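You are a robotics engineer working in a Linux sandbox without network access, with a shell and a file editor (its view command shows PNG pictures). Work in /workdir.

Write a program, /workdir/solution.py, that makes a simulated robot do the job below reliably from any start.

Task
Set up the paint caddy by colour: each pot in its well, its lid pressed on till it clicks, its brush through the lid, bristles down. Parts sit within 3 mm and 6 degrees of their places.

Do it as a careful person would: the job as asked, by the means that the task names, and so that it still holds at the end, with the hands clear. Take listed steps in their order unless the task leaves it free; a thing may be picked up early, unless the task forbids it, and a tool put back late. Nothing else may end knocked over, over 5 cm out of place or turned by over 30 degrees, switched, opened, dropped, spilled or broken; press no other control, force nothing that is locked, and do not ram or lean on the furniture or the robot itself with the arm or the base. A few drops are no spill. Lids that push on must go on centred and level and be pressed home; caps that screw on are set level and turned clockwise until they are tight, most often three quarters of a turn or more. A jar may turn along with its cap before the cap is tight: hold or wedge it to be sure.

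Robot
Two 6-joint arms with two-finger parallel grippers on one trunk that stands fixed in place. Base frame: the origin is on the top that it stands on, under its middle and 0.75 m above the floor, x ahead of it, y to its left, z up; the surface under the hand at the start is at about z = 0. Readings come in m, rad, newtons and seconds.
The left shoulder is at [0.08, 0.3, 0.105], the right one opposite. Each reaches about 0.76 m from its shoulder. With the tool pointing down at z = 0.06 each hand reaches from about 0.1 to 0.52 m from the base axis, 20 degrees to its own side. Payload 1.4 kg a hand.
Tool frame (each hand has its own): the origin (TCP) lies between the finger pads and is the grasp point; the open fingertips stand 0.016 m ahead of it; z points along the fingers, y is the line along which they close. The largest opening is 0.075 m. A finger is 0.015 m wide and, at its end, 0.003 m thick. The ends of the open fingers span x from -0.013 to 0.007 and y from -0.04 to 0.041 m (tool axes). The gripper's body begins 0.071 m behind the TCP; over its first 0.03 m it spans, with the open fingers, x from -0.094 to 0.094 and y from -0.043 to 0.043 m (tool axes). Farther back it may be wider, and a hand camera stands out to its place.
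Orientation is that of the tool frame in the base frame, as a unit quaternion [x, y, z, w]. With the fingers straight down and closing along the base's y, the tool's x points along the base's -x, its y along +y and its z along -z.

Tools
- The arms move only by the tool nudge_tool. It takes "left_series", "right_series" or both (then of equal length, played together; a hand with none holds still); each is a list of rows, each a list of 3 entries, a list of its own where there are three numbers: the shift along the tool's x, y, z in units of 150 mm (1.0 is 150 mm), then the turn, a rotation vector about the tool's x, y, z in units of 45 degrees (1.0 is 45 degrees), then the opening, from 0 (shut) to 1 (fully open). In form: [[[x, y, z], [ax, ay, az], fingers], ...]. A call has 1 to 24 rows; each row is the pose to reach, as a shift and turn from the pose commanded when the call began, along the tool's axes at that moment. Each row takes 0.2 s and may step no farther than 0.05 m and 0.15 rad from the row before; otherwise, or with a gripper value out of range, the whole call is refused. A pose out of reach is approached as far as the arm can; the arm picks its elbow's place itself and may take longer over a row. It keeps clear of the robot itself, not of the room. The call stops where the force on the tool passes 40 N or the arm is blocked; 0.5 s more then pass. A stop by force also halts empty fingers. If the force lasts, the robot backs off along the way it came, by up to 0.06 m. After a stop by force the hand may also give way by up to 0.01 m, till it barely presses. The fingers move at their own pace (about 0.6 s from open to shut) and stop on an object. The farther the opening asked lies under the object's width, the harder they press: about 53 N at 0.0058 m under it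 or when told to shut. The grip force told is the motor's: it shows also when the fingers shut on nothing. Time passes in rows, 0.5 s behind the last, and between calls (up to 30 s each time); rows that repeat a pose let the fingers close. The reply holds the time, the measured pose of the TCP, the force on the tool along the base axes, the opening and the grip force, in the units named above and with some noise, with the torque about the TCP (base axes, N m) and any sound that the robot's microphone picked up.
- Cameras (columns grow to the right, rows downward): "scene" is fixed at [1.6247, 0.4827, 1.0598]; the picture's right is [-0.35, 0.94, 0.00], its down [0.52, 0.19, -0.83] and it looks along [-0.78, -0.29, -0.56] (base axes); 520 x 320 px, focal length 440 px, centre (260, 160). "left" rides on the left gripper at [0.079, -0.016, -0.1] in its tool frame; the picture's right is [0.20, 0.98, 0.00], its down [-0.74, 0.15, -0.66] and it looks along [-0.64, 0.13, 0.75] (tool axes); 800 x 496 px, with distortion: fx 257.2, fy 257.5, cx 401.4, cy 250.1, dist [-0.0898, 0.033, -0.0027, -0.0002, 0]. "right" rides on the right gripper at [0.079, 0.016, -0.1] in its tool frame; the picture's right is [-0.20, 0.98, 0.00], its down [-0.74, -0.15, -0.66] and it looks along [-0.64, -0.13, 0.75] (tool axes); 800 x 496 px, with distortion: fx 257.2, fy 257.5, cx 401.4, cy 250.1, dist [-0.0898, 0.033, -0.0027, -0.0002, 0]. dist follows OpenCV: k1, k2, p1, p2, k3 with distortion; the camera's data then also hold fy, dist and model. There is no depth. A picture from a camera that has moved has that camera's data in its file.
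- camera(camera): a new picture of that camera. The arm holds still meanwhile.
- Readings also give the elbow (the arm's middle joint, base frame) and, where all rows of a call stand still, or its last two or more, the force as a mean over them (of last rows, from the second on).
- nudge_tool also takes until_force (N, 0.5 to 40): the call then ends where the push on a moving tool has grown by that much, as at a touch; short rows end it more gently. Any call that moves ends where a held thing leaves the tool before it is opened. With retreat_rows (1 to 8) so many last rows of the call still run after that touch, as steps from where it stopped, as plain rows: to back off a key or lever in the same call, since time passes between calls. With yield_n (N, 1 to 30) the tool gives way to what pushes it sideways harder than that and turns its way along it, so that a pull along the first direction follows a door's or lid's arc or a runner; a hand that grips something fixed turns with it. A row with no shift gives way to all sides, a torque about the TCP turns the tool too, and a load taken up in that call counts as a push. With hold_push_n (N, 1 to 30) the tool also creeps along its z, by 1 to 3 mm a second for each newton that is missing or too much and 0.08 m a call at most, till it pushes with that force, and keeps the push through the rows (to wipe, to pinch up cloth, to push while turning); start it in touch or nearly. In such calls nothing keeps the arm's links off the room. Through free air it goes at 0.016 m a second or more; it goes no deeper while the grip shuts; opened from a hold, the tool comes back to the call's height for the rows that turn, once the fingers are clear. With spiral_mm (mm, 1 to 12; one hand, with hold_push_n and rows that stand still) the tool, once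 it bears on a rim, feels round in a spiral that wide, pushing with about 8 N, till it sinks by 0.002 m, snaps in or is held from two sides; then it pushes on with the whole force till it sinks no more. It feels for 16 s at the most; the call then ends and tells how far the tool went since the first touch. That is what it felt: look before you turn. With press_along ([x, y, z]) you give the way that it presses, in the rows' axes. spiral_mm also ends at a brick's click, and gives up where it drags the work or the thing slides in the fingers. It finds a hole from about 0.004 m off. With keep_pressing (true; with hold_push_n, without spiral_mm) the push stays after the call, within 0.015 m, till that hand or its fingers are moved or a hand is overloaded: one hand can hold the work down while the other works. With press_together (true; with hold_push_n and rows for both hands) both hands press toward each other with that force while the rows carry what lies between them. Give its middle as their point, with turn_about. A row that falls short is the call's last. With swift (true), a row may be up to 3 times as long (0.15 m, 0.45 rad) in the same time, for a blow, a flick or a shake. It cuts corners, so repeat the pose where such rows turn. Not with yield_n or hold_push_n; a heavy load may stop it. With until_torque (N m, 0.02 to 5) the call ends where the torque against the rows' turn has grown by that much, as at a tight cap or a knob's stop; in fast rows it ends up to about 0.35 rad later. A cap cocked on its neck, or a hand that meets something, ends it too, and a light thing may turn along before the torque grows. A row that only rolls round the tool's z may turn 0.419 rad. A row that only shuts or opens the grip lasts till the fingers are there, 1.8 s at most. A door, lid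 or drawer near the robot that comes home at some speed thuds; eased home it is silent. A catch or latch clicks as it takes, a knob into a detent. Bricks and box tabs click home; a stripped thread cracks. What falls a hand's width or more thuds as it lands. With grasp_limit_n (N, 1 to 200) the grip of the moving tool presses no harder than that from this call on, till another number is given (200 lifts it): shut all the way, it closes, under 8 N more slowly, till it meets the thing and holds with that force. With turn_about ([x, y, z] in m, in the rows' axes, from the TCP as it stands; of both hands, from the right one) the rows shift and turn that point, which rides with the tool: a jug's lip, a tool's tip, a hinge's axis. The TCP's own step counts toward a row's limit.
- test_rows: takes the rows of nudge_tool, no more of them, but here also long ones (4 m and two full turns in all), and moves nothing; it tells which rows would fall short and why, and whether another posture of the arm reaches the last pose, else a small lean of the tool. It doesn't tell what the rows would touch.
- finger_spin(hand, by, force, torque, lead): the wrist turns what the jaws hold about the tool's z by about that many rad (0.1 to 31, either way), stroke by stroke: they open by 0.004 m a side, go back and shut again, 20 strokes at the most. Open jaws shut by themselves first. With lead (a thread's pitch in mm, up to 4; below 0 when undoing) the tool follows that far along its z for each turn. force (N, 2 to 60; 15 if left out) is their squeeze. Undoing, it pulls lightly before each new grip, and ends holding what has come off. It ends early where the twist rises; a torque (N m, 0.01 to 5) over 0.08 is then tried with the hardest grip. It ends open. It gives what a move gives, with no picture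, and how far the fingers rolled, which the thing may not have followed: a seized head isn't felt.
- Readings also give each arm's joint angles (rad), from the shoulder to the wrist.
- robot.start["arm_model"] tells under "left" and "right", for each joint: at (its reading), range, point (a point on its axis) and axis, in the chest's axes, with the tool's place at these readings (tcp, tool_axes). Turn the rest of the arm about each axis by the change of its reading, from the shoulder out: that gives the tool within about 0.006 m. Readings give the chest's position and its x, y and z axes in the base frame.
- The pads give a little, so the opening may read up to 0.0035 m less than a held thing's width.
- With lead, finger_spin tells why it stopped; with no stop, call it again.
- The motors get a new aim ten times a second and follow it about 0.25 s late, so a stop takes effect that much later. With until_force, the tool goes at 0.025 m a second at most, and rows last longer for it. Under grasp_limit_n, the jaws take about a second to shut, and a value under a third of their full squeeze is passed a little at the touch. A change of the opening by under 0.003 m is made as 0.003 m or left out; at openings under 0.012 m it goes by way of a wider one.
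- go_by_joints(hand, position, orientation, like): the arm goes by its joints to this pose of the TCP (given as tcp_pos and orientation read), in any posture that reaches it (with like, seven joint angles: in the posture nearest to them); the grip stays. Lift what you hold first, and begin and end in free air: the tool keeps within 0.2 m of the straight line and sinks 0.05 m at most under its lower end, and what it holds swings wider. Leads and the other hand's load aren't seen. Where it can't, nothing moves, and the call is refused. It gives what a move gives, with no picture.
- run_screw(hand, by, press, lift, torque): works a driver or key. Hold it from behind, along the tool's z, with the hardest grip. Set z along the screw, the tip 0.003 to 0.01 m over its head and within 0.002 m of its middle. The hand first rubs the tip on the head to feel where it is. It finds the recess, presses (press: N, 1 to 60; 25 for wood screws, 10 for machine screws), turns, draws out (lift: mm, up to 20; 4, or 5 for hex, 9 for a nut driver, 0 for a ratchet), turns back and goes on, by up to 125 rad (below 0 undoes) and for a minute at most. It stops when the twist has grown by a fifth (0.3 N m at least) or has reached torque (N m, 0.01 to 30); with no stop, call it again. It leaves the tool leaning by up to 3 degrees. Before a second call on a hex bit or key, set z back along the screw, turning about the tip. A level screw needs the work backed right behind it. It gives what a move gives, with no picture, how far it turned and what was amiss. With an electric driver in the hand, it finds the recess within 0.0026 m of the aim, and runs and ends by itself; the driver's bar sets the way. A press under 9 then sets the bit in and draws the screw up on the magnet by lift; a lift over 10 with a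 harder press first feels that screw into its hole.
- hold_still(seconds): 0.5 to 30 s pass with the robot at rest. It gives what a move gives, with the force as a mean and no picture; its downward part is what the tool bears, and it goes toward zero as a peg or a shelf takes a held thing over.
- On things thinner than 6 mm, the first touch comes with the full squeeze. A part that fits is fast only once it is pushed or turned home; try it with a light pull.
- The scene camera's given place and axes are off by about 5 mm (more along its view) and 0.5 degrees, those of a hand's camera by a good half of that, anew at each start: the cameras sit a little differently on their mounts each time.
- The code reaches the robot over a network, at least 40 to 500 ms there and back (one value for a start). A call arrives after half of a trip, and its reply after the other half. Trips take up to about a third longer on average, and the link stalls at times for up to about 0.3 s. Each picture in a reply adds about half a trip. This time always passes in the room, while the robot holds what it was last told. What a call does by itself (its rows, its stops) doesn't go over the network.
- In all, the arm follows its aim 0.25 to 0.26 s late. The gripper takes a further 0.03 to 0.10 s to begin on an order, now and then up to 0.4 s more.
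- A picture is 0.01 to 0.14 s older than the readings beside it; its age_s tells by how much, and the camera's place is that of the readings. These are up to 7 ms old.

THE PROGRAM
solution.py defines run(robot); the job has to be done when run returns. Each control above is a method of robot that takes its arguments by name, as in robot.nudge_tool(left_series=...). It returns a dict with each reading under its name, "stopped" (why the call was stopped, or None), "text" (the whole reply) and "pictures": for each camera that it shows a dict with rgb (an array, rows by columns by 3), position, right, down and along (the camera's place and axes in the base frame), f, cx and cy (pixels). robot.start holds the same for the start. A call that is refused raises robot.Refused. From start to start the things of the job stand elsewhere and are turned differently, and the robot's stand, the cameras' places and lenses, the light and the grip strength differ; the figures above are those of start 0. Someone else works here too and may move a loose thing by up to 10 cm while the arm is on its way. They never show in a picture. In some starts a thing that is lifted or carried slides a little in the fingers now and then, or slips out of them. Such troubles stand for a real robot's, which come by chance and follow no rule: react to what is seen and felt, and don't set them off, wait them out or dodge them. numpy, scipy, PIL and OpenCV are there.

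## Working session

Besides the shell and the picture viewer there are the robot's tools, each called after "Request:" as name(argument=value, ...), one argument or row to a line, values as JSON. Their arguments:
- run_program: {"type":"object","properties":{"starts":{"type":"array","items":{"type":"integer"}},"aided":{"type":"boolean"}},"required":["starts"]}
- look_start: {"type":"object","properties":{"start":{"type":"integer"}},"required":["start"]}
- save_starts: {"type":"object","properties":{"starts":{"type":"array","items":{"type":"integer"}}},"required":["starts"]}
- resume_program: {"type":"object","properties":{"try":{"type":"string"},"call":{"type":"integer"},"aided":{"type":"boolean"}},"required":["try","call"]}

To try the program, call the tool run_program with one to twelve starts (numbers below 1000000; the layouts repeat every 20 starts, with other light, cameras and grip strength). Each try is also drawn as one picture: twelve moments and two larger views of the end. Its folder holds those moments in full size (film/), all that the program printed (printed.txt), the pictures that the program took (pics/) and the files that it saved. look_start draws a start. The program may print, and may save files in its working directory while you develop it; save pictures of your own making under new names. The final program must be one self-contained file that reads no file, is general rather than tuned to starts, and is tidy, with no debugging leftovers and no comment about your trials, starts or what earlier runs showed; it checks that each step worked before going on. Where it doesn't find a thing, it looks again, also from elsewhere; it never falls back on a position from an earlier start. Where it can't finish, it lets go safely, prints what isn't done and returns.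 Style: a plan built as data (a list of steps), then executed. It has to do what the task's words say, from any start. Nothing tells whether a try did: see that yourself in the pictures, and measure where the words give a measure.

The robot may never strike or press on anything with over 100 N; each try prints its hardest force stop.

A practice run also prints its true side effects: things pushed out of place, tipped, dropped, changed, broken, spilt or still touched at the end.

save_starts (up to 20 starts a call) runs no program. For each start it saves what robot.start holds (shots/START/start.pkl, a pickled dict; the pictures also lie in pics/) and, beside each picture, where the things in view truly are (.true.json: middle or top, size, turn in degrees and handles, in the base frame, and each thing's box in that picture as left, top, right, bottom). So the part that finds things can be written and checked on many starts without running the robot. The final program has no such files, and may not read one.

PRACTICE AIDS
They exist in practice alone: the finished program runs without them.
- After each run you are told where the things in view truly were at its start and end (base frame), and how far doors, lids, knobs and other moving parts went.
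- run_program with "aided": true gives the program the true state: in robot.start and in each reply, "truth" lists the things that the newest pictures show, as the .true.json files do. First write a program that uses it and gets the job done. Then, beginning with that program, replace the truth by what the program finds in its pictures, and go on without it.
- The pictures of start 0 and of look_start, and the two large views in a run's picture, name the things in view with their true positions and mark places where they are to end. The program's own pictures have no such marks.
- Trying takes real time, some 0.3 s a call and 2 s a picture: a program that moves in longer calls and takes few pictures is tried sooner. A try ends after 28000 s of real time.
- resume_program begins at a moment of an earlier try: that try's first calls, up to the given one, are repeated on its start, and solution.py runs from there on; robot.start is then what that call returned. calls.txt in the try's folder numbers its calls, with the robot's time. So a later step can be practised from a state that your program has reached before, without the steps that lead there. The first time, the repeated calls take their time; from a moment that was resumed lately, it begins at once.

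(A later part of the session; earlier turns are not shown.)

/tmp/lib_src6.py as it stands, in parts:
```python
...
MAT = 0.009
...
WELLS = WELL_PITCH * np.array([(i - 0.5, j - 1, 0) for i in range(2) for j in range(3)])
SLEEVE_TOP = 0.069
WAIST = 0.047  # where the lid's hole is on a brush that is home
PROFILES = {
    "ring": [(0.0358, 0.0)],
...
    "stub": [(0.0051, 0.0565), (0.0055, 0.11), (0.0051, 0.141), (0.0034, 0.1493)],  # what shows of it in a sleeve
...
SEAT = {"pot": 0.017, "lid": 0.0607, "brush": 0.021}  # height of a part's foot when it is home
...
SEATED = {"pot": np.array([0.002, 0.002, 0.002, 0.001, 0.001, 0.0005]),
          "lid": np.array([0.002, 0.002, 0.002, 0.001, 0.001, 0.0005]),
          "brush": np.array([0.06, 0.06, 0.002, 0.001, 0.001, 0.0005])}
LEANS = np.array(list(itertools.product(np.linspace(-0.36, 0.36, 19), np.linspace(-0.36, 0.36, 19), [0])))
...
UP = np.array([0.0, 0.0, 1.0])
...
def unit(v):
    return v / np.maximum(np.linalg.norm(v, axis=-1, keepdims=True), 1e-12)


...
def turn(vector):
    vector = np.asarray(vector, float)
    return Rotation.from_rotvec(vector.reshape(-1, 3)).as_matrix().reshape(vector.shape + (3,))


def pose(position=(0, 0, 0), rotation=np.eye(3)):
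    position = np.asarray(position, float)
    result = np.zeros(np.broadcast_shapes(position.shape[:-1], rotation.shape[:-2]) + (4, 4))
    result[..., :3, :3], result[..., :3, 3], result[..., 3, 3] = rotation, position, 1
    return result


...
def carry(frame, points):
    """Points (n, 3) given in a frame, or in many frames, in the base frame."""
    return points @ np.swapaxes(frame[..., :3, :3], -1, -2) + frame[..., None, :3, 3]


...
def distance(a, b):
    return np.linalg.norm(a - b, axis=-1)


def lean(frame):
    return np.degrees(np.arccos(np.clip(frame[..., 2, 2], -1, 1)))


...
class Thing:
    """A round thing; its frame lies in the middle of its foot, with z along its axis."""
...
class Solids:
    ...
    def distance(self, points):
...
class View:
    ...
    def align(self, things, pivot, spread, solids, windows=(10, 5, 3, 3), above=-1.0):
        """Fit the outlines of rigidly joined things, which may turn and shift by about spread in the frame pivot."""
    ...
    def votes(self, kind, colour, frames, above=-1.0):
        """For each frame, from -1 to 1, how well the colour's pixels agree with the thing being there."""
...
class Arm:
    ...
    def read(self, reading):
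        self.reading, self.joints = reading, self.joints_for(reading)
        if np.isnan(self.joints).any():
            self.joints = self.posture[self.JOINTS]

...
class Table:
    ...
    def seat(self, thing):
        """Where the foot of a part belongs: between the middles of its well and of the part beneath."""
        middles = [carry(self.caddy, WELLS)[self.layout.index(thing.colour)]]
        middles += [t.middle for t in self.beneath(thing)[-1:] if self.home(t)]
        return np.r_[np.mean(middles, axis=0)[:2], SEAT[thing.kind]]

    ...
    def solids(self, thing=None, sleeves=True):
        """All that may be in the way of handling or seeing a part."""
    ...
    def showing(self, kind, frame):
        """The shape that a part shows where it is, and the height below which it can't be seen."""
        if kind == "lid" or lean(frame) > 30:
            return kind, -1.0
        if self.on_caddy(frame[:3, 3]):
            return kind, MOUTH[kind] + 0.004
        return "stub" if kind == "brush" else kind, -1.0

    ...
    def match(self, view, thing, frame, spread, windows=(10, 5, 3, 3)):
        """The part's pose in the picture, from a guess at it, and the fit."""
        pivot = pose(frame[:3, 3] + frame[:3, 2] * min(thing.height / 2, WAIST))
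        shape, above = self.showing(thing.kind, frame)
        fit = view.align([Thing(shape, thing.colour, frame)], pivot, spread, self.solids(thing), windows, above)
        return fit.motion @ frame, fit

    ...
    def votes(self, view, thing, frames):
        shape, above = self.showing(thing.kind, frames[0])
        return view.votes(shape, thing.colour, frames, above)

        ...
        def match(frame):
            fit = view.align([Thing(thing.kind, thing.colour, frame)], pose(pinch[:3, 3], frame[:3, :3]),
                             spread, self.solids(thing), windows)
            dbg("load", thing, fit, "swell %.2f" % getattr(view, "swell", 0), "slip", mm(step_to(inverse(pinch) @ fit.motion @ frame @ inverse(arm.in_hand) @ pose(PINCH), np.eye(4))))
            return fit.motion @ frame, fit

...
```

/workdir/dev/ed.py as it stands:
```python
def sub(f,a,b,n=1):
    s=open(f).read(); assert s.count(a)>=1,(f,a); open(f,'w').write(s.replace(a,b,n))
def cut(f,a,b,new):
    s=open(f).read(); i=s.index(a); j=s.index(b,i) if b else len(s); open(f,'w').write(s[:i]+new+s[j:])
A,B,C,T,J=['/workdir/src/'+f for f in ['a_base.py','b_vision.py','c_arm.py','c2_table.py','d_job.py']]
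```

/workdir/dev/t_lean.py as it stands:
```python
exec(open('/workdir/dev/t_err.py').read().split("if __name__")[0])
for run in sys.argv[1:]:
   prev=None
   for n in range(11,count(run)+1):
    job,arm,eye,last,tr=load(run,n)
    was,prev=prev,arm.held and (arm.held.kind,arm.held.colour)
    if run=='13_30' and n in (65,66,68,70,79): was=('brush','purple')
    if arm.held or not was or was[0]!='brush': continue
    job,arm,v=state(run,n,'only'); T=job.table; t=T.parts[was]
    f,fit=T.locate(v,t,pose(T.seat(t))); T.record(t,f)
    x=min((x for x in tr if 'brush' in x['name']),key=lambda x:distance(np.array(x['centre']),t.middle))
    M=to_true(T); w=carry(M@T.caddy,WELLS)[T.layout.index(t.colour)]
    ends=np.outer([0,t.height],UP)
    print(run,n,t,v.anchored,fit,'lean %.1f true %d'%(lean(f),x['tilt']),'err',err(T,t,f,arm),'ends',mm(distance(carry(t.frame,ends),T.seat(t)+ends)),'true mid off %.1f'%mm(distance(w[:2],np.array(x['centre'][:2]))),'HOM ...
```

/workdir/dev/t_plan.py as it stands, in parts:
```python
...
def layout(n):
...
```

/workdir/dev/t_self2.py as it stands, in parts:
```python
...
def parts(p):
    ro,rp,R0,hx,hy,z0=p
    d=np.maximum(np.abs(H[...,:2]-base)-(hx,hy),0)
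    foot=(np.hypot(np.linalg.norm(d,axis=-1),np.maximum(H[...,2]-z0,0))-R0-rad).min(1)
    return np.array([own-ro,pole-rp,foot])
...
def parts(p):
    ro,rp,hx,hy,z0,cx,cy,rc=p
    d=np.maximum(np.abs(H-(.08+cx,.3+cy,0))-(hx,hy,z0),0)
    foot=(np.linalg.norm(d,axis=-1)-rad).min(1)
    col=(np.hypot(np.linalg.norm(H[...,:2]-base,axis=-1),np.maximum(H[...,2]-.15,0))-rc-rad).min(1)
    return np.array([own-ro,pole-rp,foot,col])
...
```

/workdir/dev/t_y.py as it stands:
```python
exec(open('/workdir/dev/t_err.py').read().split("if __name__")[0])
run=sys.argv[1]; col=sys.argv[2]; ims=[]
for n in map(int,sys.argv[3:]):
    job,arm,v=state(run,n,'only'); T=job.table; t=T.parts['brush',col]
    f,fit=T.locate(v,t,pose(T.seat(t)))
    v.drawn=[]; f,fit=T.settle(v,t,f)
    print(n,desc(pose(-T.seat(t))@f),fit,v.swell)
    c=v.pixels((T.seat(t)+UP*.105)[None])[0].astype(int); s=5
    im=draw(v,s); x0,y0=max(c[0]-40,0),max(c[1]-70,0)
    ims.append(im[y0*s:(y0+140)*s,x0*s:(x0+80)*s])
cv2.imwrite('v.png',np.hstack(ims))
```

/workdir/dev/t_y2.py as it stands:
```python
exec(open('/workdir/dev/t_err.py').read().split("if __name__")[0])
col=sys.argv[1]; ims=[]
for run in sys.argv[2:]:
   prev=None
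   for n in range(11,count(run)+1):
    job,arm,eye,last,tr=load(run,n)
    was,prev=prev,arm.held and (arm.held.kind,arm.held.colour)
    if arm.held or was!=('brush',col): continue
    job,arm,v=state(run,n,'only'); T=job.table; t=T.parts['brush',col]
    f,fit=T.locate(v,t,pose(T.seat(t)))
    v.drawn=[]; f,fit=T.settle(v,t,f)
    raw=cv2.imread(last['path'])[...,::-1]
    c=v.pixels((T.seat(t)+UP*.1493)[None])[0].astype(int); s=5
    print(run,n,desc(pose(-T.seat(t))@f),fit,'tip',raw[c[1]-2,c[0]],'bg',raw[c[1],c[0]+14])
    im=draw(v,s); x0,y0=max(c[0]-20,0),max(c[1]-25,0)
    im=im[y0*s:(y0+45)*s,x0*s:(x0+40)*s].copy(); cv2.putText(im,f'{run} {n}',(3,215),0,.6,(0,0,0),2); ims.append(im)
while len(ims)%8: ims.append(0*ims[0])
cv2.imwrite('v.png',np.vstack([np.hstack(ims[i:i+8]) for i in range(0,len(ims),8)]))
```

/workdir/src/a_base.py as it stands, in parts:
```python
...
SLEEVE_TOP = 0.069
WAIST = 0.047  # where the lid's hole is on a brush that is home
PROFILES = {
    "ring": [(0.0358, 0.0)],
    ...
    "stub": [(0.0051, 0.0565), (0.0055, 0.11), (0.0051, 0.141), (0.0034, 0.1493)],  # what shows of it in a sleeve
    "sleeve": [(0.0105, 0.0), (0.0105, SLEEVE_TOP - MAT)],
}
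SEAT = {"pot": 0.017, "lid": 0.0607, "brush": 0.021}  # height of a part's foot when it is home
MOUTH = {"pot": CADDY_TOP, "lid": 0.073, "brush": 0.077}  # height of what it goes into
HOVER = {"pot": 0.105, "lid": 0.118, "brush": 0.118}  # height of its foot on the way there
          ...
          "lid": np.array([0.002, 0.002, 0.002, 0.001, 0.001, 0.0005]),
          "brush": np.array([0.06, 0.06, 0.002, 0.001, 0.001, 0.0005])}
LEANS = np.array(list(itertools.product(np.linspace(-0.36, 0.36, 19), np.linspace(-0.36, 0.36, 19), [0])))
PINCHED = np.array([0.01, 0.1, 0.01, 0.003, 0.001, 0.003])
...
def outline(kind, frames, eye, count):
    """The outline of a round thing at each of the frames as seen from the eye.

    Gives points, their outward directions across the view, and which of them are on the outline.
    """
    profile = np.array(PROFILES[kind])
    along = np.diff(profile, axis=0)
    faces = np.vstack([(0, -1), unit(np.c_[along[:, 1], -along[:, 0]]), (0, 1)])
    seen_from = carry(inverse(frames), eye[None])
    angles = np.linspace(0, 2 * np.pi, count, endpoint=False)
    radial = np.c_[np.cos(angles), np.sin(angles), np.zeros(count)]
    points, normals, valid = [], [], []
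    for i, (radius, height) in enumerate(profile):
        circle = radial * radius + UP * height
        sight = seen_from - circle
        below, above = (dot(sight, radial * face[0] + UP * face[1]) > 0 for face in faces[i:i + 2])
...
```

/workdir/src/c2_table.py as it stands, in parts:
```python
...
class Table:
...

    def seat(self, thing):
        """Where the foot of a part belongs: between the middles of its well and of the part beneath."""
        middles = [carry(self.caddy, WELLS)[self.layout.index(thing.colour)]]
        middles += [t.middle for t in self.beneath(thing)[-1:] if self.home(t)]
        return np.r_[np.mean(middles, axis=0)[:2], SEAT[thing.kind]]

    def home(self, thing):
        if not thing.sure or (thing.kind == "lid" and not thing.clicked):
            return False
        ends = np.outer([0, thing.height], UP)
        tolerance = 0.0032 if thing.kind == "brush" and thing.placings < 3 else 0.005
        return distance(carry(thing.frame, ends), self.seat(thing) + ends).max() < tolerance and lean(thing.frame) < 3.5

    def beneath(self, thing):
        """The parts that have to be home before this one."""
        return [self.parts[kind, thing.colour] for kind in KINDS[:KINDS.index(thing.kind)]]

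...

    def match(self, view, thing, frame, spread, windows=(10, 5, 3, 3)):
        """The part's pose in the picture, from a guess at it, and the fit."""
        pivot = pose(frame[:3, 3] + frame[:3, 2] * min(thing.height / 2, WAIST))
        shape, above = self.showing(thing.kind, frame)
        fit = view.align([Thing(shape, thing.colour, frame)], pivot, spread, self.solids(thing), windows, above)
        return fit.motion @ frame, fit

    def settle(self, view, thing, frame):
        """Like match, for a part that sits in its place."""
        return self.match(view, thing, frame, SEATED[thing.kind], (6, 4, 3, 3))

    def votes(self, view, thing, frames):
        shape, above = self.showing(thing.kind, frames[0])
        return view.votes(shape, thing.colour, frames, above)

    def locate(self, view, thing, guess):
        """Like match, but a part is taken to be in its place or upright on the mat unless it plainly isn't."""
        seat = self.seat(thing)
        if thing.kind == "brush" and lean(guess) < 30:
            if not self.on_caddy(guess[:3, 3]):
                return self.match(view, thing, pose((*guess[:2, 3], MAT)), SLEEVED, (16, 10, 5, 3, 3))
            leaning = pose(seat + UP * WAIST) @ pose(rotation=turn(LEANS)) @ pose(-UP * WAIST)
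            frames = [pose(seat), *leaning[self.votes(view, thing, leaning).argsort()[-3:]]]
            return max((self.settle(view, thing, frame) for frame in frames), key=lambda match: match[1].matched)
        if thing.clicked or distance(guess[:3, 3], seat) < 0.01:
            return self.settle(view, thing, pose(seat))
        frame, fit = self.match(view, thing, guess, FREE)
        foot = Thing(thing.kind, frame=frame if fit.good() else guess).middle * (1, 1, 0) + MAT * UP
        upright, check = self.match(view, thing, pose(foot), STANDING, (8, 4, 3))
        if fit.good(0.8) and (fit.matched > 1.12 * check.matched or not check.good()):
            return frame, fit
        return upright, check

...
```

View /workdir/v.png

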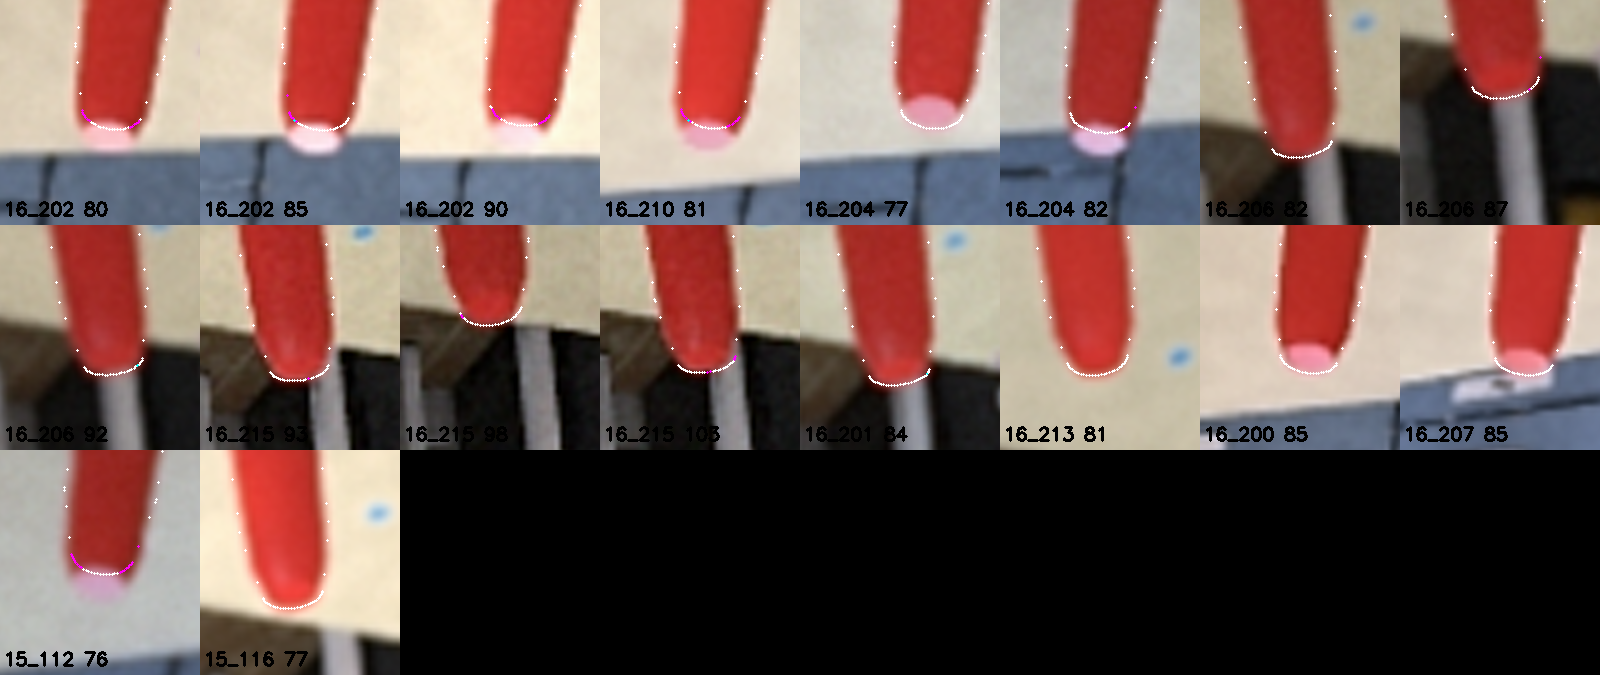

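```bash
cd /workdir && export OMP_NUM_THREADS=1 && rm -rf /tmp/src_old && cp -r src /tmp/src_old && python3 - <<'EOF'
exec(open('dev/ed.py').read())
sub(A,"WAIST = 0.047  # where the lid's hole is on a brush that is home\n","")
sub(A,'''    "sleeve": [(0.0105, 0.0), (0.0105, SLEEVE_TOP - MAT)],
}
''','''    "sleeve": [(0.0105, 0.0), (0.0105, SLEEVE_TOP - MAT)],
}
PROFILES["shaft"] = PROFILES["brush"]  # without the top face, which may shine white
''')
sub(A,"unit(np.c_[along[:, 1], -along[:, 0]]), (0, 1)])",'unit(np.c_[along[:, 1], -along[:, 0]]), (0, kind != "shaft")])')
sub(A,"np.linspace(-0.36, 0.36, 19), np.linspace(-0.36, 0.36, 19), [0])))","np.linspace(-0.18, 0.18, 13), np.linspace(-0.18, 0.18, 13), [0])))")
sub(A,'"brush": np.array([0.06, 0.06, 0.002, 0.001, 0.001, 0.0005])}','"brush": np.array([0.04, 0.04, 0.002, 0.001, 0.001, 0.0005])}')
cut(T,"    def match(self, view","    def votes(",'''    def match(self, view, thing, frame, spread, windows=(10, 5, 3, 3)):
        """The part's pose in the picture, from a guess at it, and the fit."""
        shape, above = self.showing(thing.kind, frame)
        fit = max((view.align([Thing(kind, thing.colour, frame)], pose(frame[:3, 3]), spread, self.solids(thing),
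                              windows, above) for kind in [shape] + ["shaft"] * (shape == "brush")),
                  key=lambda fit: fit.matched)
        return fit.motion @ frame, fit

    def settle(self, view, thing, frame):
        """Like match, for a part that sits in its place."""
        return self.match(view, thing, frame, SEATED[thing.kind], (6, 4, 3, 3))

''')
sub(T,"leaning = pose(seat + UP * WAIST) @ pose(rotation=turn(LEANS)) @ pose(-UP * WAIST)","leaning = pose(seat, turn(LEANS))")
cut(T,"    def seat(self","    def beneath",'''    def seat(self, thing):
        """Where the foot of a part belongs: in the middle of its well, a lid half way from there to its pot."""
        middle, pot = carry(self.caddy, WELLS)[self.layout.index(thing.colour)], self.parts["pot", thing.colour]
        if thing.kind == "lid" and self.home(pot):
            middle = (middle + pot.middle) / 2
        return np.r_[middle[:2], SEAT[thing.kind]]

    def home(self, thing):
        if not thing.sure or (thing.kind == "lid" and not thing.clicked):
            return False
        ends = np.outer([0, thing.height], UP)
        tolerance = np.interp(thing.placings, (2, 5), (0.003, 0.005)) if thing.kind == "brush" else 0.005
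        return distance(carry(thing.frame, ends), self.seat(thing) + ends).max() < tolerance and lean(thing.frame) < 3.5

''')
EOF
(python3 dev/t_y2.py red 16_202 16_210 16_204 16_206 16_215 16_201 16_213 16_200 16_207 15_112 15_116 | cut -c1-70 > /tmp/y1.txt;  python3 dev/t_y.py 15_113 yellow 77 78 79 80 84 85 86 118 119 120 124 129 >> /tmp/y1.txt ) & python3 dev/t_lean.py 13_28 13_32 13_34 13_37 13_39 12_5 12_18 12_13 10_1 10_11 2>&1 | cut -c1-150 | grep -v "true 0.*HOME"; wait; cat /tmp/y1.txt
```

```text
13_28 59 red brush True <61 s0.94 c0.84> lean 1.8 true 0 err [-0.4 -1.   0.5] ends [0.9 5. ] true mid off 3.2 redo
13_28 68 green brush True <63 s1.00 c0.83> lean 2.6 true 3 err [-1.3  0.6  0.5] ends [1.  6.7] true mid off 2.2 redo
13_32 66 blue brush True <57 s0.97 c0.77> lean 3.2 true 5 err [1.8 0.4 0.6] ends [0.3 8.5] true mid off 3.0 redo
13_32 72 green brush True <63 s1.00 c0.82> lean 1.5 true 0 err [0.3 0.3 0.5] ends [0.7 3.8] true mid off 2.2 redo
13_34 57 orange brush True <59 s0.98 c0.78> lean 3.2 true 4 err [1.4 0.2 0.6] ends [1.5 7.7] true mid off 2.2 redo
13_34 63 red brush True <60 s0.95 c0.82> lean 1.8 true 3 err [0.5 1.1 0.5] ends [1.1 4.2] true mid off 2.0 redo
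13_34 66 red brush True <62 s0.98 c0.82> lean 1.4 true 1 err [0.3 0.7 0.5] ends [1.  3.5] true mid off 2.2 redo
13_34 75 green brush True <63 s1.00 c0.82> lean 1.5 true 0 err [0.9 0.6 0.4] ends [0.1 4.1] true mid off 2.8 redo
13_37 69 green brush True <63 s1.00 c0.83> lean 3.0 true 3 err [-1.7  0.8  0.5] ends [0.5 7.7] true mid off 2.2 redo
13_39 55 yellow brush True <61 s1.00 c0.80> lean 2.1 true 2 err [-0.2  0.3  0.5] ends [0.3 5.3] true mid off 2.8 redo
13_39 61 orange brush True <63 s1.00 c0.82> lean 1.1 true 0 err [0.5 0.2 0.4] ends [0.9 3. ] true mid off 2.2 redo
13_39 67 purple brush True <61 s1.00 c0.79> lean 0.1 true 1 err [ 0.9 -0.1  0.4] ends [0.2 0.5] true mid off 1.0 HOME
13_39 73 green brush True <63 s1.00 c0.82> lean 1.6 true 0 err [0.8 0.  0.4] ends [0.4 4.1] true mid off 2.8 redo
12_5 58 orange brush True <59 s1.00 c0.77> lean 1.7 true 3 err [ 0.3 -0.3  0.5] ends [0.2 4.6] true mid off 2.0 redo
12_5 61 orange brush True <59 s0.97 c0.79> lean 1.8 true 3 err [0.4 0.2 0.5] ends [0.2 4.7] true mid off 2.2 redo
12_5 64 orange brush True <63 s1.00 c0.82> lean 1.2 true 0 err [0.8 0.5 0.4] ends [0.3 3. ] true mid off 2.2 redo
12_5 67 red brush True <61 s1.00 c0.79> lean 2.8 true 5 err [ 1.5 -0.3  0.6] ends [0.5 7.4] true mid off 2.2 redo
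12_5 70 red brush True <63 s1.00 c0.82> lean 0.6 true 1 err [1.6 0.5 0.4] ends [0.4 1.5] true mid off 2.2 HOME
12_18 69 orange brush True <55 s0.96 c0.74> lean 2.0 true 3 err [ 1.8 -0.3  0.5] ends [0.3 5.3] true mid off 1.0 redo
12_18 72 orange brush True <59 s1.00 c0.77> lean 0.4 true 1 err [ 1.7 -0.1  0.4] ends [0.3 1.2] true mid off 2.2 HOME
12_13 72 blue brush True <57 s0.95 c0.77> lean 2.1 true 3 err [0.2 0.2 0.5] ends [0.2 5.5] true mid off 2.8 redo
10_1 53 orange brush True <59 s1.00 c0.77> lean 3.6 true 5 err [2.2 0.6 0.7] ends [1.  9.1] true mid off 2.2 redo
10_1 59 orange brush True <63 s1.00 c0.82> lean 0.9 true 1 err [1.6 0.7 0.5] ends [0.6 2.3] true mid off 2.8 HOME
10_1 62 red brush True <61 s0.97 c0.82> lean 2.6 true 5 err [1.8 1.2 0.6] ends [0.8 6.8] true mid off 2.0 redo
10_1 65 red brush True <63 s1.00 c0.82> lean 1.1 true 1 err [ 1.4 -0.   0.4] ends [0.9 2.2] true mid off 2.2 HOME
10_1 71 blue brush True <57 s1.00 c0.75> lean 3.8 true 5 err [2.5 0.4 0.6] ends [0.2 9.7] true mid off 3.2 redo
10_1 74 blue brush True <62 s1.00 c0.81> lean 0.4 true 1 err [1.5 0.4 0.5] ends [0.5 1.3] true mid off 2.2 HOME
10_1 77 green brush True <61 s1.00 c0.79> lean 2.8 true 4 err [1.3 0.5 0.6] ends [1.4 7. ] true mid off 2.2 redo
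10_1 80 green brush True <63 s1.00 c0.82> lean 0.7 true 1 err [ 1.2 -0.1  0.5] ends [1.  1.9] true mid off 2.2 HOME
10_11 62 orange brush True <60 s1.00 c0.78> lean 2.9 true 5 err [1.1 0.7 0.6] ends [1.3 7.4] true mid off 3.0 redo
10_11 65 orange brush True <63 s1.00 c0.82> lean 1.4 true 0 err [0.9 0.2 0.5] ends [0.8 3.6] true mid off 2.8 redo
10_11 68 red brush True <63 s1.00 c0.82> lean 3.2 true 5 err [ 1.  -1.   0.6] ends [1.6 7.9] true mid off 2.8 redo
10_11 77 blue brush True <60 s1.00 c0.77> lean 2.1 true 4 err [2.  0.  0.5] ends [0.1 5.6] true mid off 1.0 redo
10_11 83 green brush True <63 s1.00 c0.82> lean 1.7 true 1 err [0.2 0.9 0.4] ends [1.1 4. ] true mid off 2.2 redo
16_202 80 [ 0.5  1.4 -0.1] ax[ 0.8 -0.4] <54 s0.83 c0.80> tip [198  68
16_202 85 [ 0.3  0.5 -0.1] ax[1.  0.1] <57 s0.85 c0.83> tip [200  62  
16_202 90 [ 0.2  0.4 -0.1] ax[0.8 0.3] <56 s0.90 c0.77> tip [225  70  
16_210 81 [ 0.4  0.7 -0.1] ax[ 0.8 -0.4] <54 s0.83 c0.80> tip [243  83
16_204 77 [ 0.3  0.8 -0.1] ax[-1.   1.3] <59 s1.00 c0.78> tip [252 208
16_204 82 [ 0.2  0.3 -0.1] ax[-0.8  0.2] <60 s0.98 c0.79> tip [193  47
16_206 82 [-0.6  0.8 -0.2] ax[1.6 0.5] <63 s1.00 c0.84> tip [174  52  
16_206 87 [-0.9  1.2 -0.3] ax[-3.2 -1.9] <59 s0.97 c0.81> tip [91 87 8
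16_206 92 [-0.7  0.9 -0.2] ax[0.9 0.5] <61 s1.00 c0.81> tip [176  57  
16_215 93 [-0.2  0.3 -0.1] ax[1.5 0.5] <62 s0.98 c0.82> tip [185  48  
16_215 98 [-0.6  0.7 -0.2] ax[-3.  -2.5] <58 s0.98 c0.79> tip [13 10  
16_215 103 [-0.3  0.1 -0.2] ax[0.6 0.3] <58 s0.92 c0.84> tip [181  48 
16_201 84 [-0.4  0.2 -0.2] ax[1.9 0.4] <63 s1.00 c0.83> tip [200  50  
16_213 81 [ 0.3 -0.3 -0.1] ax[ 0.3 -0.1] <61 s1.00 c0.79> tip [215  57
16_200 85 [ 0.2  0.6 -0.1] ax[0.1 0.2] <61 s1.00 c0.79> tip [193  65  
16_207 85 [ 0.9  1.7 -0.1] ax[0.4 0.1] <63 s1.00 c0.82> tip [193  64  
15_112 76 [ 0.2  0.  -0.1] ax[ 0.8 -0.4] <52 s0.80 c0.80> tip [186  56
15_116 77 [-0.   0.1 -0.2] ax[1.3 0. ] <63 s1.00 c0.83> tip [209  52  
77 [ 0.   0.  -0.1] ax[0.4 1.5] <61 s1.00 c0.80> -0.2645200569999549
78 [ 0.2 -0.2 -0.1] ax[0.4 1.7] <59 s0.94 c0.79> -0.26802006706419185
79 [ 0.1  0.3 -0.1] ax[0.4 1.4] <59 s0.91 c0.79> -0.24855193027115266
80 [ 0.2 -0.2 -0.1] ax[0.4 1.8] <62 s1.00 c0.78> -0.1987675610065209
84 [ 0.   0.9 -0.1] ax[ 0.4 -0.4] <59 s1.00 c0.77> -0.2766134739447716
85 [ 0.1  0.4 -0.2] ax[ 0.4 -0.2] <61 s0.91 c0.81> -0.22965402225505085
86 [ 0.1  0.1 -0.2] ax[ 0.5 -0. ] <56 s1.00 c0.67> -0.278980172540304
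118 [ 0.1  0.4 -0.2] ax[ 0.4 -0.2] <59 s0.89 c0.80> -0.24495413237137376
119 [ 0.2  0.2 -0.2] ax[ 0.5 -0.1] <62 s0.95 c0.80> -0.25976117982033303
120 [ 0.1  0.3 -0.1] ax[ 1.2 -0.1] <53 s1.00 c0.69> -0.09824347361830024
124 [-0.   0.7 -0.2] ax[-2.6 -0.1] <57 s1.00 c0.76> -0.37345599843114147
129 [ 0.   0.  -0.2] ax[-0.5 -0.3] <59 s1.00 c0.77> -0.2992056890331826
```

```bash
cd /workdir; ls; wc -l src/*.py; cat src/a_base.py
```

```text
__pycache__
dev
m_scene0.png
m_scene1.png
mont.py
pics
runs
shots
solution.py
src
start0
v.png
v2.png
z7.png
  288 src/a_base.py
  193 src/b_vision.py
  258 src/c2_table.py
  303 src/c_arm.py
  452 src/d_job.py
 1494 total
"""Set up a paint caddy by colour: each pot in its well, its lid pressed on, its brush through the lid.

The hand cameras guide everything. The caddy's six rings serve as a target that calibrates the
arms, the parts are measured by fitting their outlines, and each part is measured again in the
fingers before it goes in. Lengths are in metres, poses are 4 x 4 matrices in the base frame.
"""
import itertools
from contextlib import suppress

import cv2
import numpy as np
from scipy.linalg import block_diag
from scipy.optimize import least_squares
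from scipy.sparse.csgraph import dijkstra
from scipy.spatial.transform import Rotation

KINDS = ("pot", "lid", "brush")
COLOURS = ("red", "orange", "yellow", "green", "blue", "purple")
PLAIN, BLIND = 6, 7  # pixel labels besides the colours

# The kit. Profiles are (radius, height) from the foot up.
MAT = 0.009
CADDY_TOP = 0.037
CADDY_HALF = (0.088, 0.133, 0.0185)
WELL_PITCH = 0.088
WELLS = WELL_PITCH * np.array([(i - 0.5, j - 1, 0) for i in range(2) for j in range(3)])
SLEEVE_TOP = 0.069
PROFILES = {
    "ring": [(0.0358, 0.0)],
    "pot": [(0.0236, 0.0), (0.0246, 0.001), (0.0246, 0.0548), (0.0234, 0.056)],
    "lid": [(0.0284, 0.0), (0.0284, 0.0153), (0.0274, 0.0163)],
    "brush": [(0.0049, 0.0422), (0.0055, 0.11), (0.0051, 0.141), (0.0034, 0.1493)],  # its coloured handle
    "stub": [(0.0051, 0.0565), (0.0055, 0.11), (0.0051, 0.141), (0.0034, 0.1493)],  # what shows of it in a sleeve
    "sleeve": [(0.0105, 0.0), (0.0105, SLEEVE_TOP - MAT)],
}
PROFILES["shaft"] = PROFILES["brush"]  # without the top face, which may shine white
SEAT = {"pot": 0.017, "lid": 0.0607, "brush": 0.021}  # height of a part's foot when it is home
MOUTH = {"pot": CADDY_TOP, "lid": 0.073, "brush": 0.077}  # height of what it goes into
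HOVER = {"pot": 0.105, "lid": 0.118, "brush": 0.118}  # height of its foot on the way there
GRIP_HEIGHT = {"pot": 0.037, "lid": 0.0115, "brush": 0.122}
GRIP_OPENING = {"pot": 0.070, "lid": 0.075, "brush": 0.034}
BEST_TILT = {"pot": 15, "lid": 15, "brush": 28}
STRIDE = {"pot": 0.006, "lid": 0.004, "brush": 0.008}  # of the steps by which it is lowered into its place
PAUSE = {"pot": 0.0, "lid": 0.0, "brush": 0.022}  # so far above its place it is aimed once more
OVERSHOOT = 0.0015  # so much past its place it is then lowered, so that it doesn't drop
JAMMED = {"pot": 0.009, "lid": 0.0065, "brush": 0.012}  # stopped so far above its place, it rests on an edge
ASIDE = np.array([(0, 0, 0), (0, 0, 0), (18, 0, 0), (-9, 16, 0), (-9, -16, 0), (-22, 0, 0), (11, 19, 0),
                  (11, -19, 0)]) / 10000  # where to try then
PRESS = (15, 20, 25, 29, 32, 35)  # newtons on a lid, till it clicks
LIFT = 0.075
TOUCH = 4.5  # newtons that tell a touch from the friction of the joints
SIGHT = 0.45  # how far a hand camera sees well
NEAR = 0.13  # parts so near the work are checked in each picture
WORK_AREA = ((0.06, 0.62), (-0.66, 0.66))

# The hand, in the tool frame.
FULL_OPENING = 0.075
PINCH = np.array([0.0, 0.0, 0.010])
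FINGER_EDGES = np.array([[(7, 1.6, 15.5), (7, 6.2, -10.3)], [(7, 6.2, -10.3), (7, 22.4, -47)],
                         [(-4.5, 0, 16), (-31.8, 0, -18)]]) / 1000
FINGER_HULLS = [np.array(hull) / 1000 for hull in (
    [(7, 0, 16), (7, 2, 16), (-5, 0, 17), (7, 6.5, -10), (7, 0, -10), (-27, 0, -11)],
    [(7, 0, -10), (7, 6.5, -10), (-27, 0, -11), (7, 24, -51), (7, 24, -68), (7, 0, -68), (-50, 0, -45)])]
FINGER_BALLS = np.array([
    (2, 2, 12, 4.5), (-2, 2, 5, 7), (-6, 2, -5, 10), (1, 4, -15, 6), (-16, 3, -16, 10), (-2, 7, -27, 9),
    (-24, 6, -28, 11), (-3, 11, -40, 11), (-22, 10, -40, 12), (-42, 8, -44, 11), (-4, 12, -55, 12),
    (-25, 12, -57, 13), (-48, 12, -57, 13), (-70, 12, -60, 12), (-85, 12, -63, 9)]) / 1000
BODY_BALLS = np.array([(x, y, -85, 20) for x in (-75, -45, -12) for y in (-30, 0, 30)]
                      + [(-45, 0, z, 34) for z in (-115, -150, -185)]) / 1000

# Spreads of a turn and a shift.
LOOSE = np.repeat([0.1, 0.05], 3)
SLACK = np.repeat([0.004, 0.001], 3)
FREE = np.repeat([0.15, 0.01], 3)
STANDING = np.array([0.002, 0.002, 0.002, 0.01, 0.01, 0.0015])
SLEEVED = np.array([0.002, 0.002, 0.002, 0.01, 0.01, 0.0002])
SEATED = {"pot": np.array([0.002, 0.002, 0.002, 0.001, 0.001, 0.0005]),
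          "lid": np.array([0.002, 0.002, 0.002, 0.001, 0.001, 0.0005]),
          "brush": np.array([0.04, 0.04, 0.002, 0.001, 0.001, 0.0005])}
LEANS = np.array(list(itertools.product(np.linspace(-0.18, 0.18, 13), np.linspace(-0.18, 0.18, 13), [0])))
PINCHED = np.array([0.01, 0.1, 0.01, 0.003, 0.001, 0.003])
STEADY = np.array([0.01, 0.005, 0.01, 0.0012, 0.001, 0.0025])  # a held brush that hasn't met anything
SWELL = 0.3  # pixels by which an outline may seem too wide or too narrow

UP = np.array([0.0, 0.0, 1.0])


class Trouble(Exception):
    """A step did not go as meant."""


# ---------------------------------------------------------------- geometry

def unit(v):
    return v / np.maximum(np.linalg.norm(v, axis=-1, keepdims=True), 1e-12)


def dot(a, b):
    return (a * b).sum(-1)


def turn(vector):
    vector = np.asarray(vector, float)
    return Rotation.from_rotvec(vector.reshape(-1, 3)).as_matrix().reshape(vector.shape + (3,))


def pose(position=(0, 0, 0), rotation=np.eye(3)):
    position = np.asarray(position, float)
    result = np.zeros(np.broadcast_shapes(position.shape[:-1], rotation.shape[:-2]) + (4, 4))
    result[..., :3, :3], result[..., :3, 3], result[..., 3, 3] = rotation, position, 1
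    return result


def inverse(frame):
    back = np.swapaxes(frame[..., :3, :3], -1, -2)
    return pose(-dot(back, frame[..., None, :3, 3]), back)


def carry(frame, points):
    """Points (n, 3) given in a frame, or in many frames, in the base frame."""
    return points @ np.swapaxes(frame[..., :3, :3], -1, -2) + frame[..., None, :3, 3]


def moved(frame, step):
    """The frame turned by step[:3] about its origin and shifted by step[3:]."""
    return pose(frame[..., :3, 3] + step[..., 3:], turn(step[..., :3]) @ frame[..., :3, :3])


def step_to(goal, frame):
    """The step for which moved(frame, step) is the goal."""
    spin = goal[..., :3, :3] @ np.swapaxes(frame[..., :3, :3], -1, -2)
    vector = Rotation.from_matrix(spin.reshape(-1, 3, 3)).as_rotvec().reshape(spin.shape[:-1])
    return np.concatenate([vector, goal[..., :3, 3] - frame[..., :3, 3]], -1)


def raised(frame, height):
    return pose(np.multiply.outer(height, UP)) @ frame


def standing(foot, axis=UP):
    """The pose of a round thing from its foot and axis."""
    axis = np.asarray(axis, float)
    about = unit(np.cross(UP, axis) + [1e-9, 0, 0])
    return pose(foot, turn(about * np.arccos(np.clip(axis[..., 2:], -1, 1))))


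def pointing(yaw, tilt):
    """The tool pointing down, its fingers tilted away from its camera toward the heading yaw."""
    return turn(np.multiply.outer(yaw, UP)) @ turn(np.multiply.outer(tilt, [0, -1, 0])) @ np.diag([-1.0, 1, -1])


def backed(tool, distance):
    """The tool drawn back as straight up as it can go without moving across its fingers."""
    across = tool[..., :3, 1]
    return pose(unit(UP - across * across[..., 2:]) * np.asarray(distance)[..., None]) @ tool


def grip_on(kind, yaw, tilt):
    """The tool's pose in the frame of a part that it grips."""
    return pose(UP * GRIP_HEIGHT[kind], pointing(yaw, tilt)) @ pose(-PINCH)


def spots(cell, height):
    """A grid over the work area."""
    return np.stack(np.meshgrid(*(np.arange(*span, cell) for span in WORK_AREA), [height], indexing="ij"), -1)[:, :, 0]


def distance(a, b):
    return np.linalg.norm(a - b, axis=-1)


def lean(frame):
    return np.degrees(np.arccos(np.clip(frame[..., 2, 2], -1, 1)))


def size(kind):
    """Radius and height."""
    return np.max(PROFILES[kind], axis=0)


POLE = (pose((0, 0, 0.5)), (0.05, 0.05, 0.5), True)  # the robot's trunk
FOOT_HALF = (0.042, 0.106, 0.067)  # the room that the robot keeps free round the foot of an arm


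class Thing:
    """A round thing; its frame lies in the middle of its foot, with z along its axis."""

    def __init__(self, kind, colour=None, frame=None):
        self.kind, self.colour, self.frame = kind, colour, frame
        self.radius, self.height = size(kind)
        self.sure = False  # whether a picture has shown it at its frame
        self.clicked, self.last_seen, self.placings = False, None, 0
        self.sought_from = []  # the postures from which it has been looked for since it was last seen

    def __str__(self):
        return f"{self.colour} {self.kind}"

    @property
    def middle(self):
        return self.frame[:3, 3] + self.frame[:3, 2] * self.height / 2

    def forget(self):
        self.frame, self.sure = None, False

    def solid(self):
        return pose(self.middle, self.frame[:3, :3]), (self.radius, self.radius, max(self.height / 2, 0.001)), True

    def balls(self):
        """Balls (x, y, z, radius) that fill its outside, in its own frame."""
        small = min(self.radius, 0.006)
        angles = np.linspace(0, 2 * np.pi, 12 if self.radius > small else 1, endpoint=False)
        heights = np.linspace(small, self.height - small, int(self.height / 0.014) + 1)
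        ring = self.radius - small
        return np.array([(ring * np.cos(a), ring * np.sin(a), z, small) for a in angles for z in heights])


class Solids:
    """Cylinders and boxes, each given as (frame, half sizes, whether it is round).

    Those that are alike have the colour of what is looked for, so that they hide it even from behind.
    """

    def __init__(self, solids, alike=()):
        self.alike = np.array([False] * len(solids) + [True] * len(alike))[:, None]
        solids = [*solids, *alike]
        self.into = inverse(np.array([s[0] for s in solids]))
        self.half = np.array([s[1] for s in solids], float)[:, None]
        self.round = np.array([s[2] for s in solids])[:, None]

    def distance(self, points):
        local = carry(self.into, points.reshape(-1, 3))
        over = np.abs(local) - self.half
        x = np.where(self.round, np.hypot(local[..., 0], local[..., 1]) - self.half[..., 0], over[..., 0])
        y, z = np.where(self.round, -1.0, over[..., 1]), over[..., 2]
        outside = np.sqrt(np.maximum(x, 0) ** 2 + np.maximum(y, 0) ** 2 + np.maximum(z, 0) ** 2)
        inside = np.minimum(np.maximum(np.maximum(x, y), z), 0)
        return (outside + inside).min(0).reshape(points.shape[:-1])

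    def hide(self, eye, points):
        """Which of the points a solid hides from the eye."""
        start = carry(self.into, eye[None])
        ray = carry(self.into, points) - start + 1e-12
        half = self.half + [0.002, 0.002, 0.0]
        ends = np.stack([(-half - start) / ray, (half - start) / ray])
        enter, leave = ends.min(0).max(-1), ends.max(0).min(-1)
        a, b = dot(ray[..., :2], ray[..., :2]), dot(ray[..., :2], start[..., :2])
        square = b * b - a * (dot(start[..., :2], start[..., :2]) - half[..., 0] ** 2)
        root = np.sqrt(np.maximum(square, 0))
        enter = np.where(self.round, np.maximum(enter, (-b - root) / a), enter)
        leave = np.where(self.round, np.minimum(leave, (-b + root) / a), leave)
        return ((enter < leave) & (leave > 0) & ((leave < 0.99) | self.alike)).any(0)


def outline(kind, frames, eye, count):
    """The outline of a round thing at each of the frames as seen from the eye.

    Gives points, their outward directions across the view, and which of them are on the outline.
    """
    profile = np.array(PROFILES[kind])
    along = np.diff(profile, axis=0)
    faces = np.vstack([(0, -1), unit(np.c_[along[:, 1], -along[:, 0]]), (0, kind != "shaft")])
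    seen_from = carry(inverse(frames), eye[None])
    angles = np.linspace(0, 2 * np.pi, count, endpoint=False)
    radial = np.c_[np.cos(angles), np.sin(angles), np.zeros(count)]
    points, normals, valid = [], [], []
    for i, (radius, height) in enumerate(profile):
        circle = radial * radius + UP * height
        sight = seen_from - circle
        below, above = (dot(sight, radial * face[0] + UP * face[1]) > 0 for face in faces[i:i + 2])
        normal = unit(np.cross(np.cross(UP, radial), sight))
        inner = profile[:, 1].mean() * UP - circle
        points.append(np.broadcast_to(circle, sight.shape))
        normals.append(-normal * np.sign(dot(normal, inner))[..., None])
        valid.append(below != above)
    for start, run, face in zip(profile, along, faces[1:]):
        share = (np.arange(int(run[1] * count * 4)) + 0.5) / max(int(run[1] * count * 4), 1)
        cosine = (start[0] - face[1] * (seen_from[..., 2] - start[1]) / face[0]) / np.hypot(
            seen_from[..., 0], seen_from[..., 1])
        for side in (-1, 1):
            angle = np.arctan2(seen_from[..., 1], seen_from[..., 0]) + side * np.arccos(np.clip(cosine, -1, 1))
            out = np.stack([np.cos(angle), np.sin(angle), 0 * angle], -1)
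            line = out * (start[0] + share * run[0])[:, None] + UP * (start[1] + share * run[1])[:, None]
            points.append(line)
            normals.append(np.broadcast_to(out * face[0] + UP * face[1], line.shape))
            valid.append(np.broadcast_to(np.abs(cosine) < 1, line.shape[:-1]))
    points, normals, valid = (np.concatenate(part, 1) for part in (points, normals, valid))
    return carry(frames, points), normals @ np.swapaxes(frames[:, :3, :3], 1, 2), valid
```

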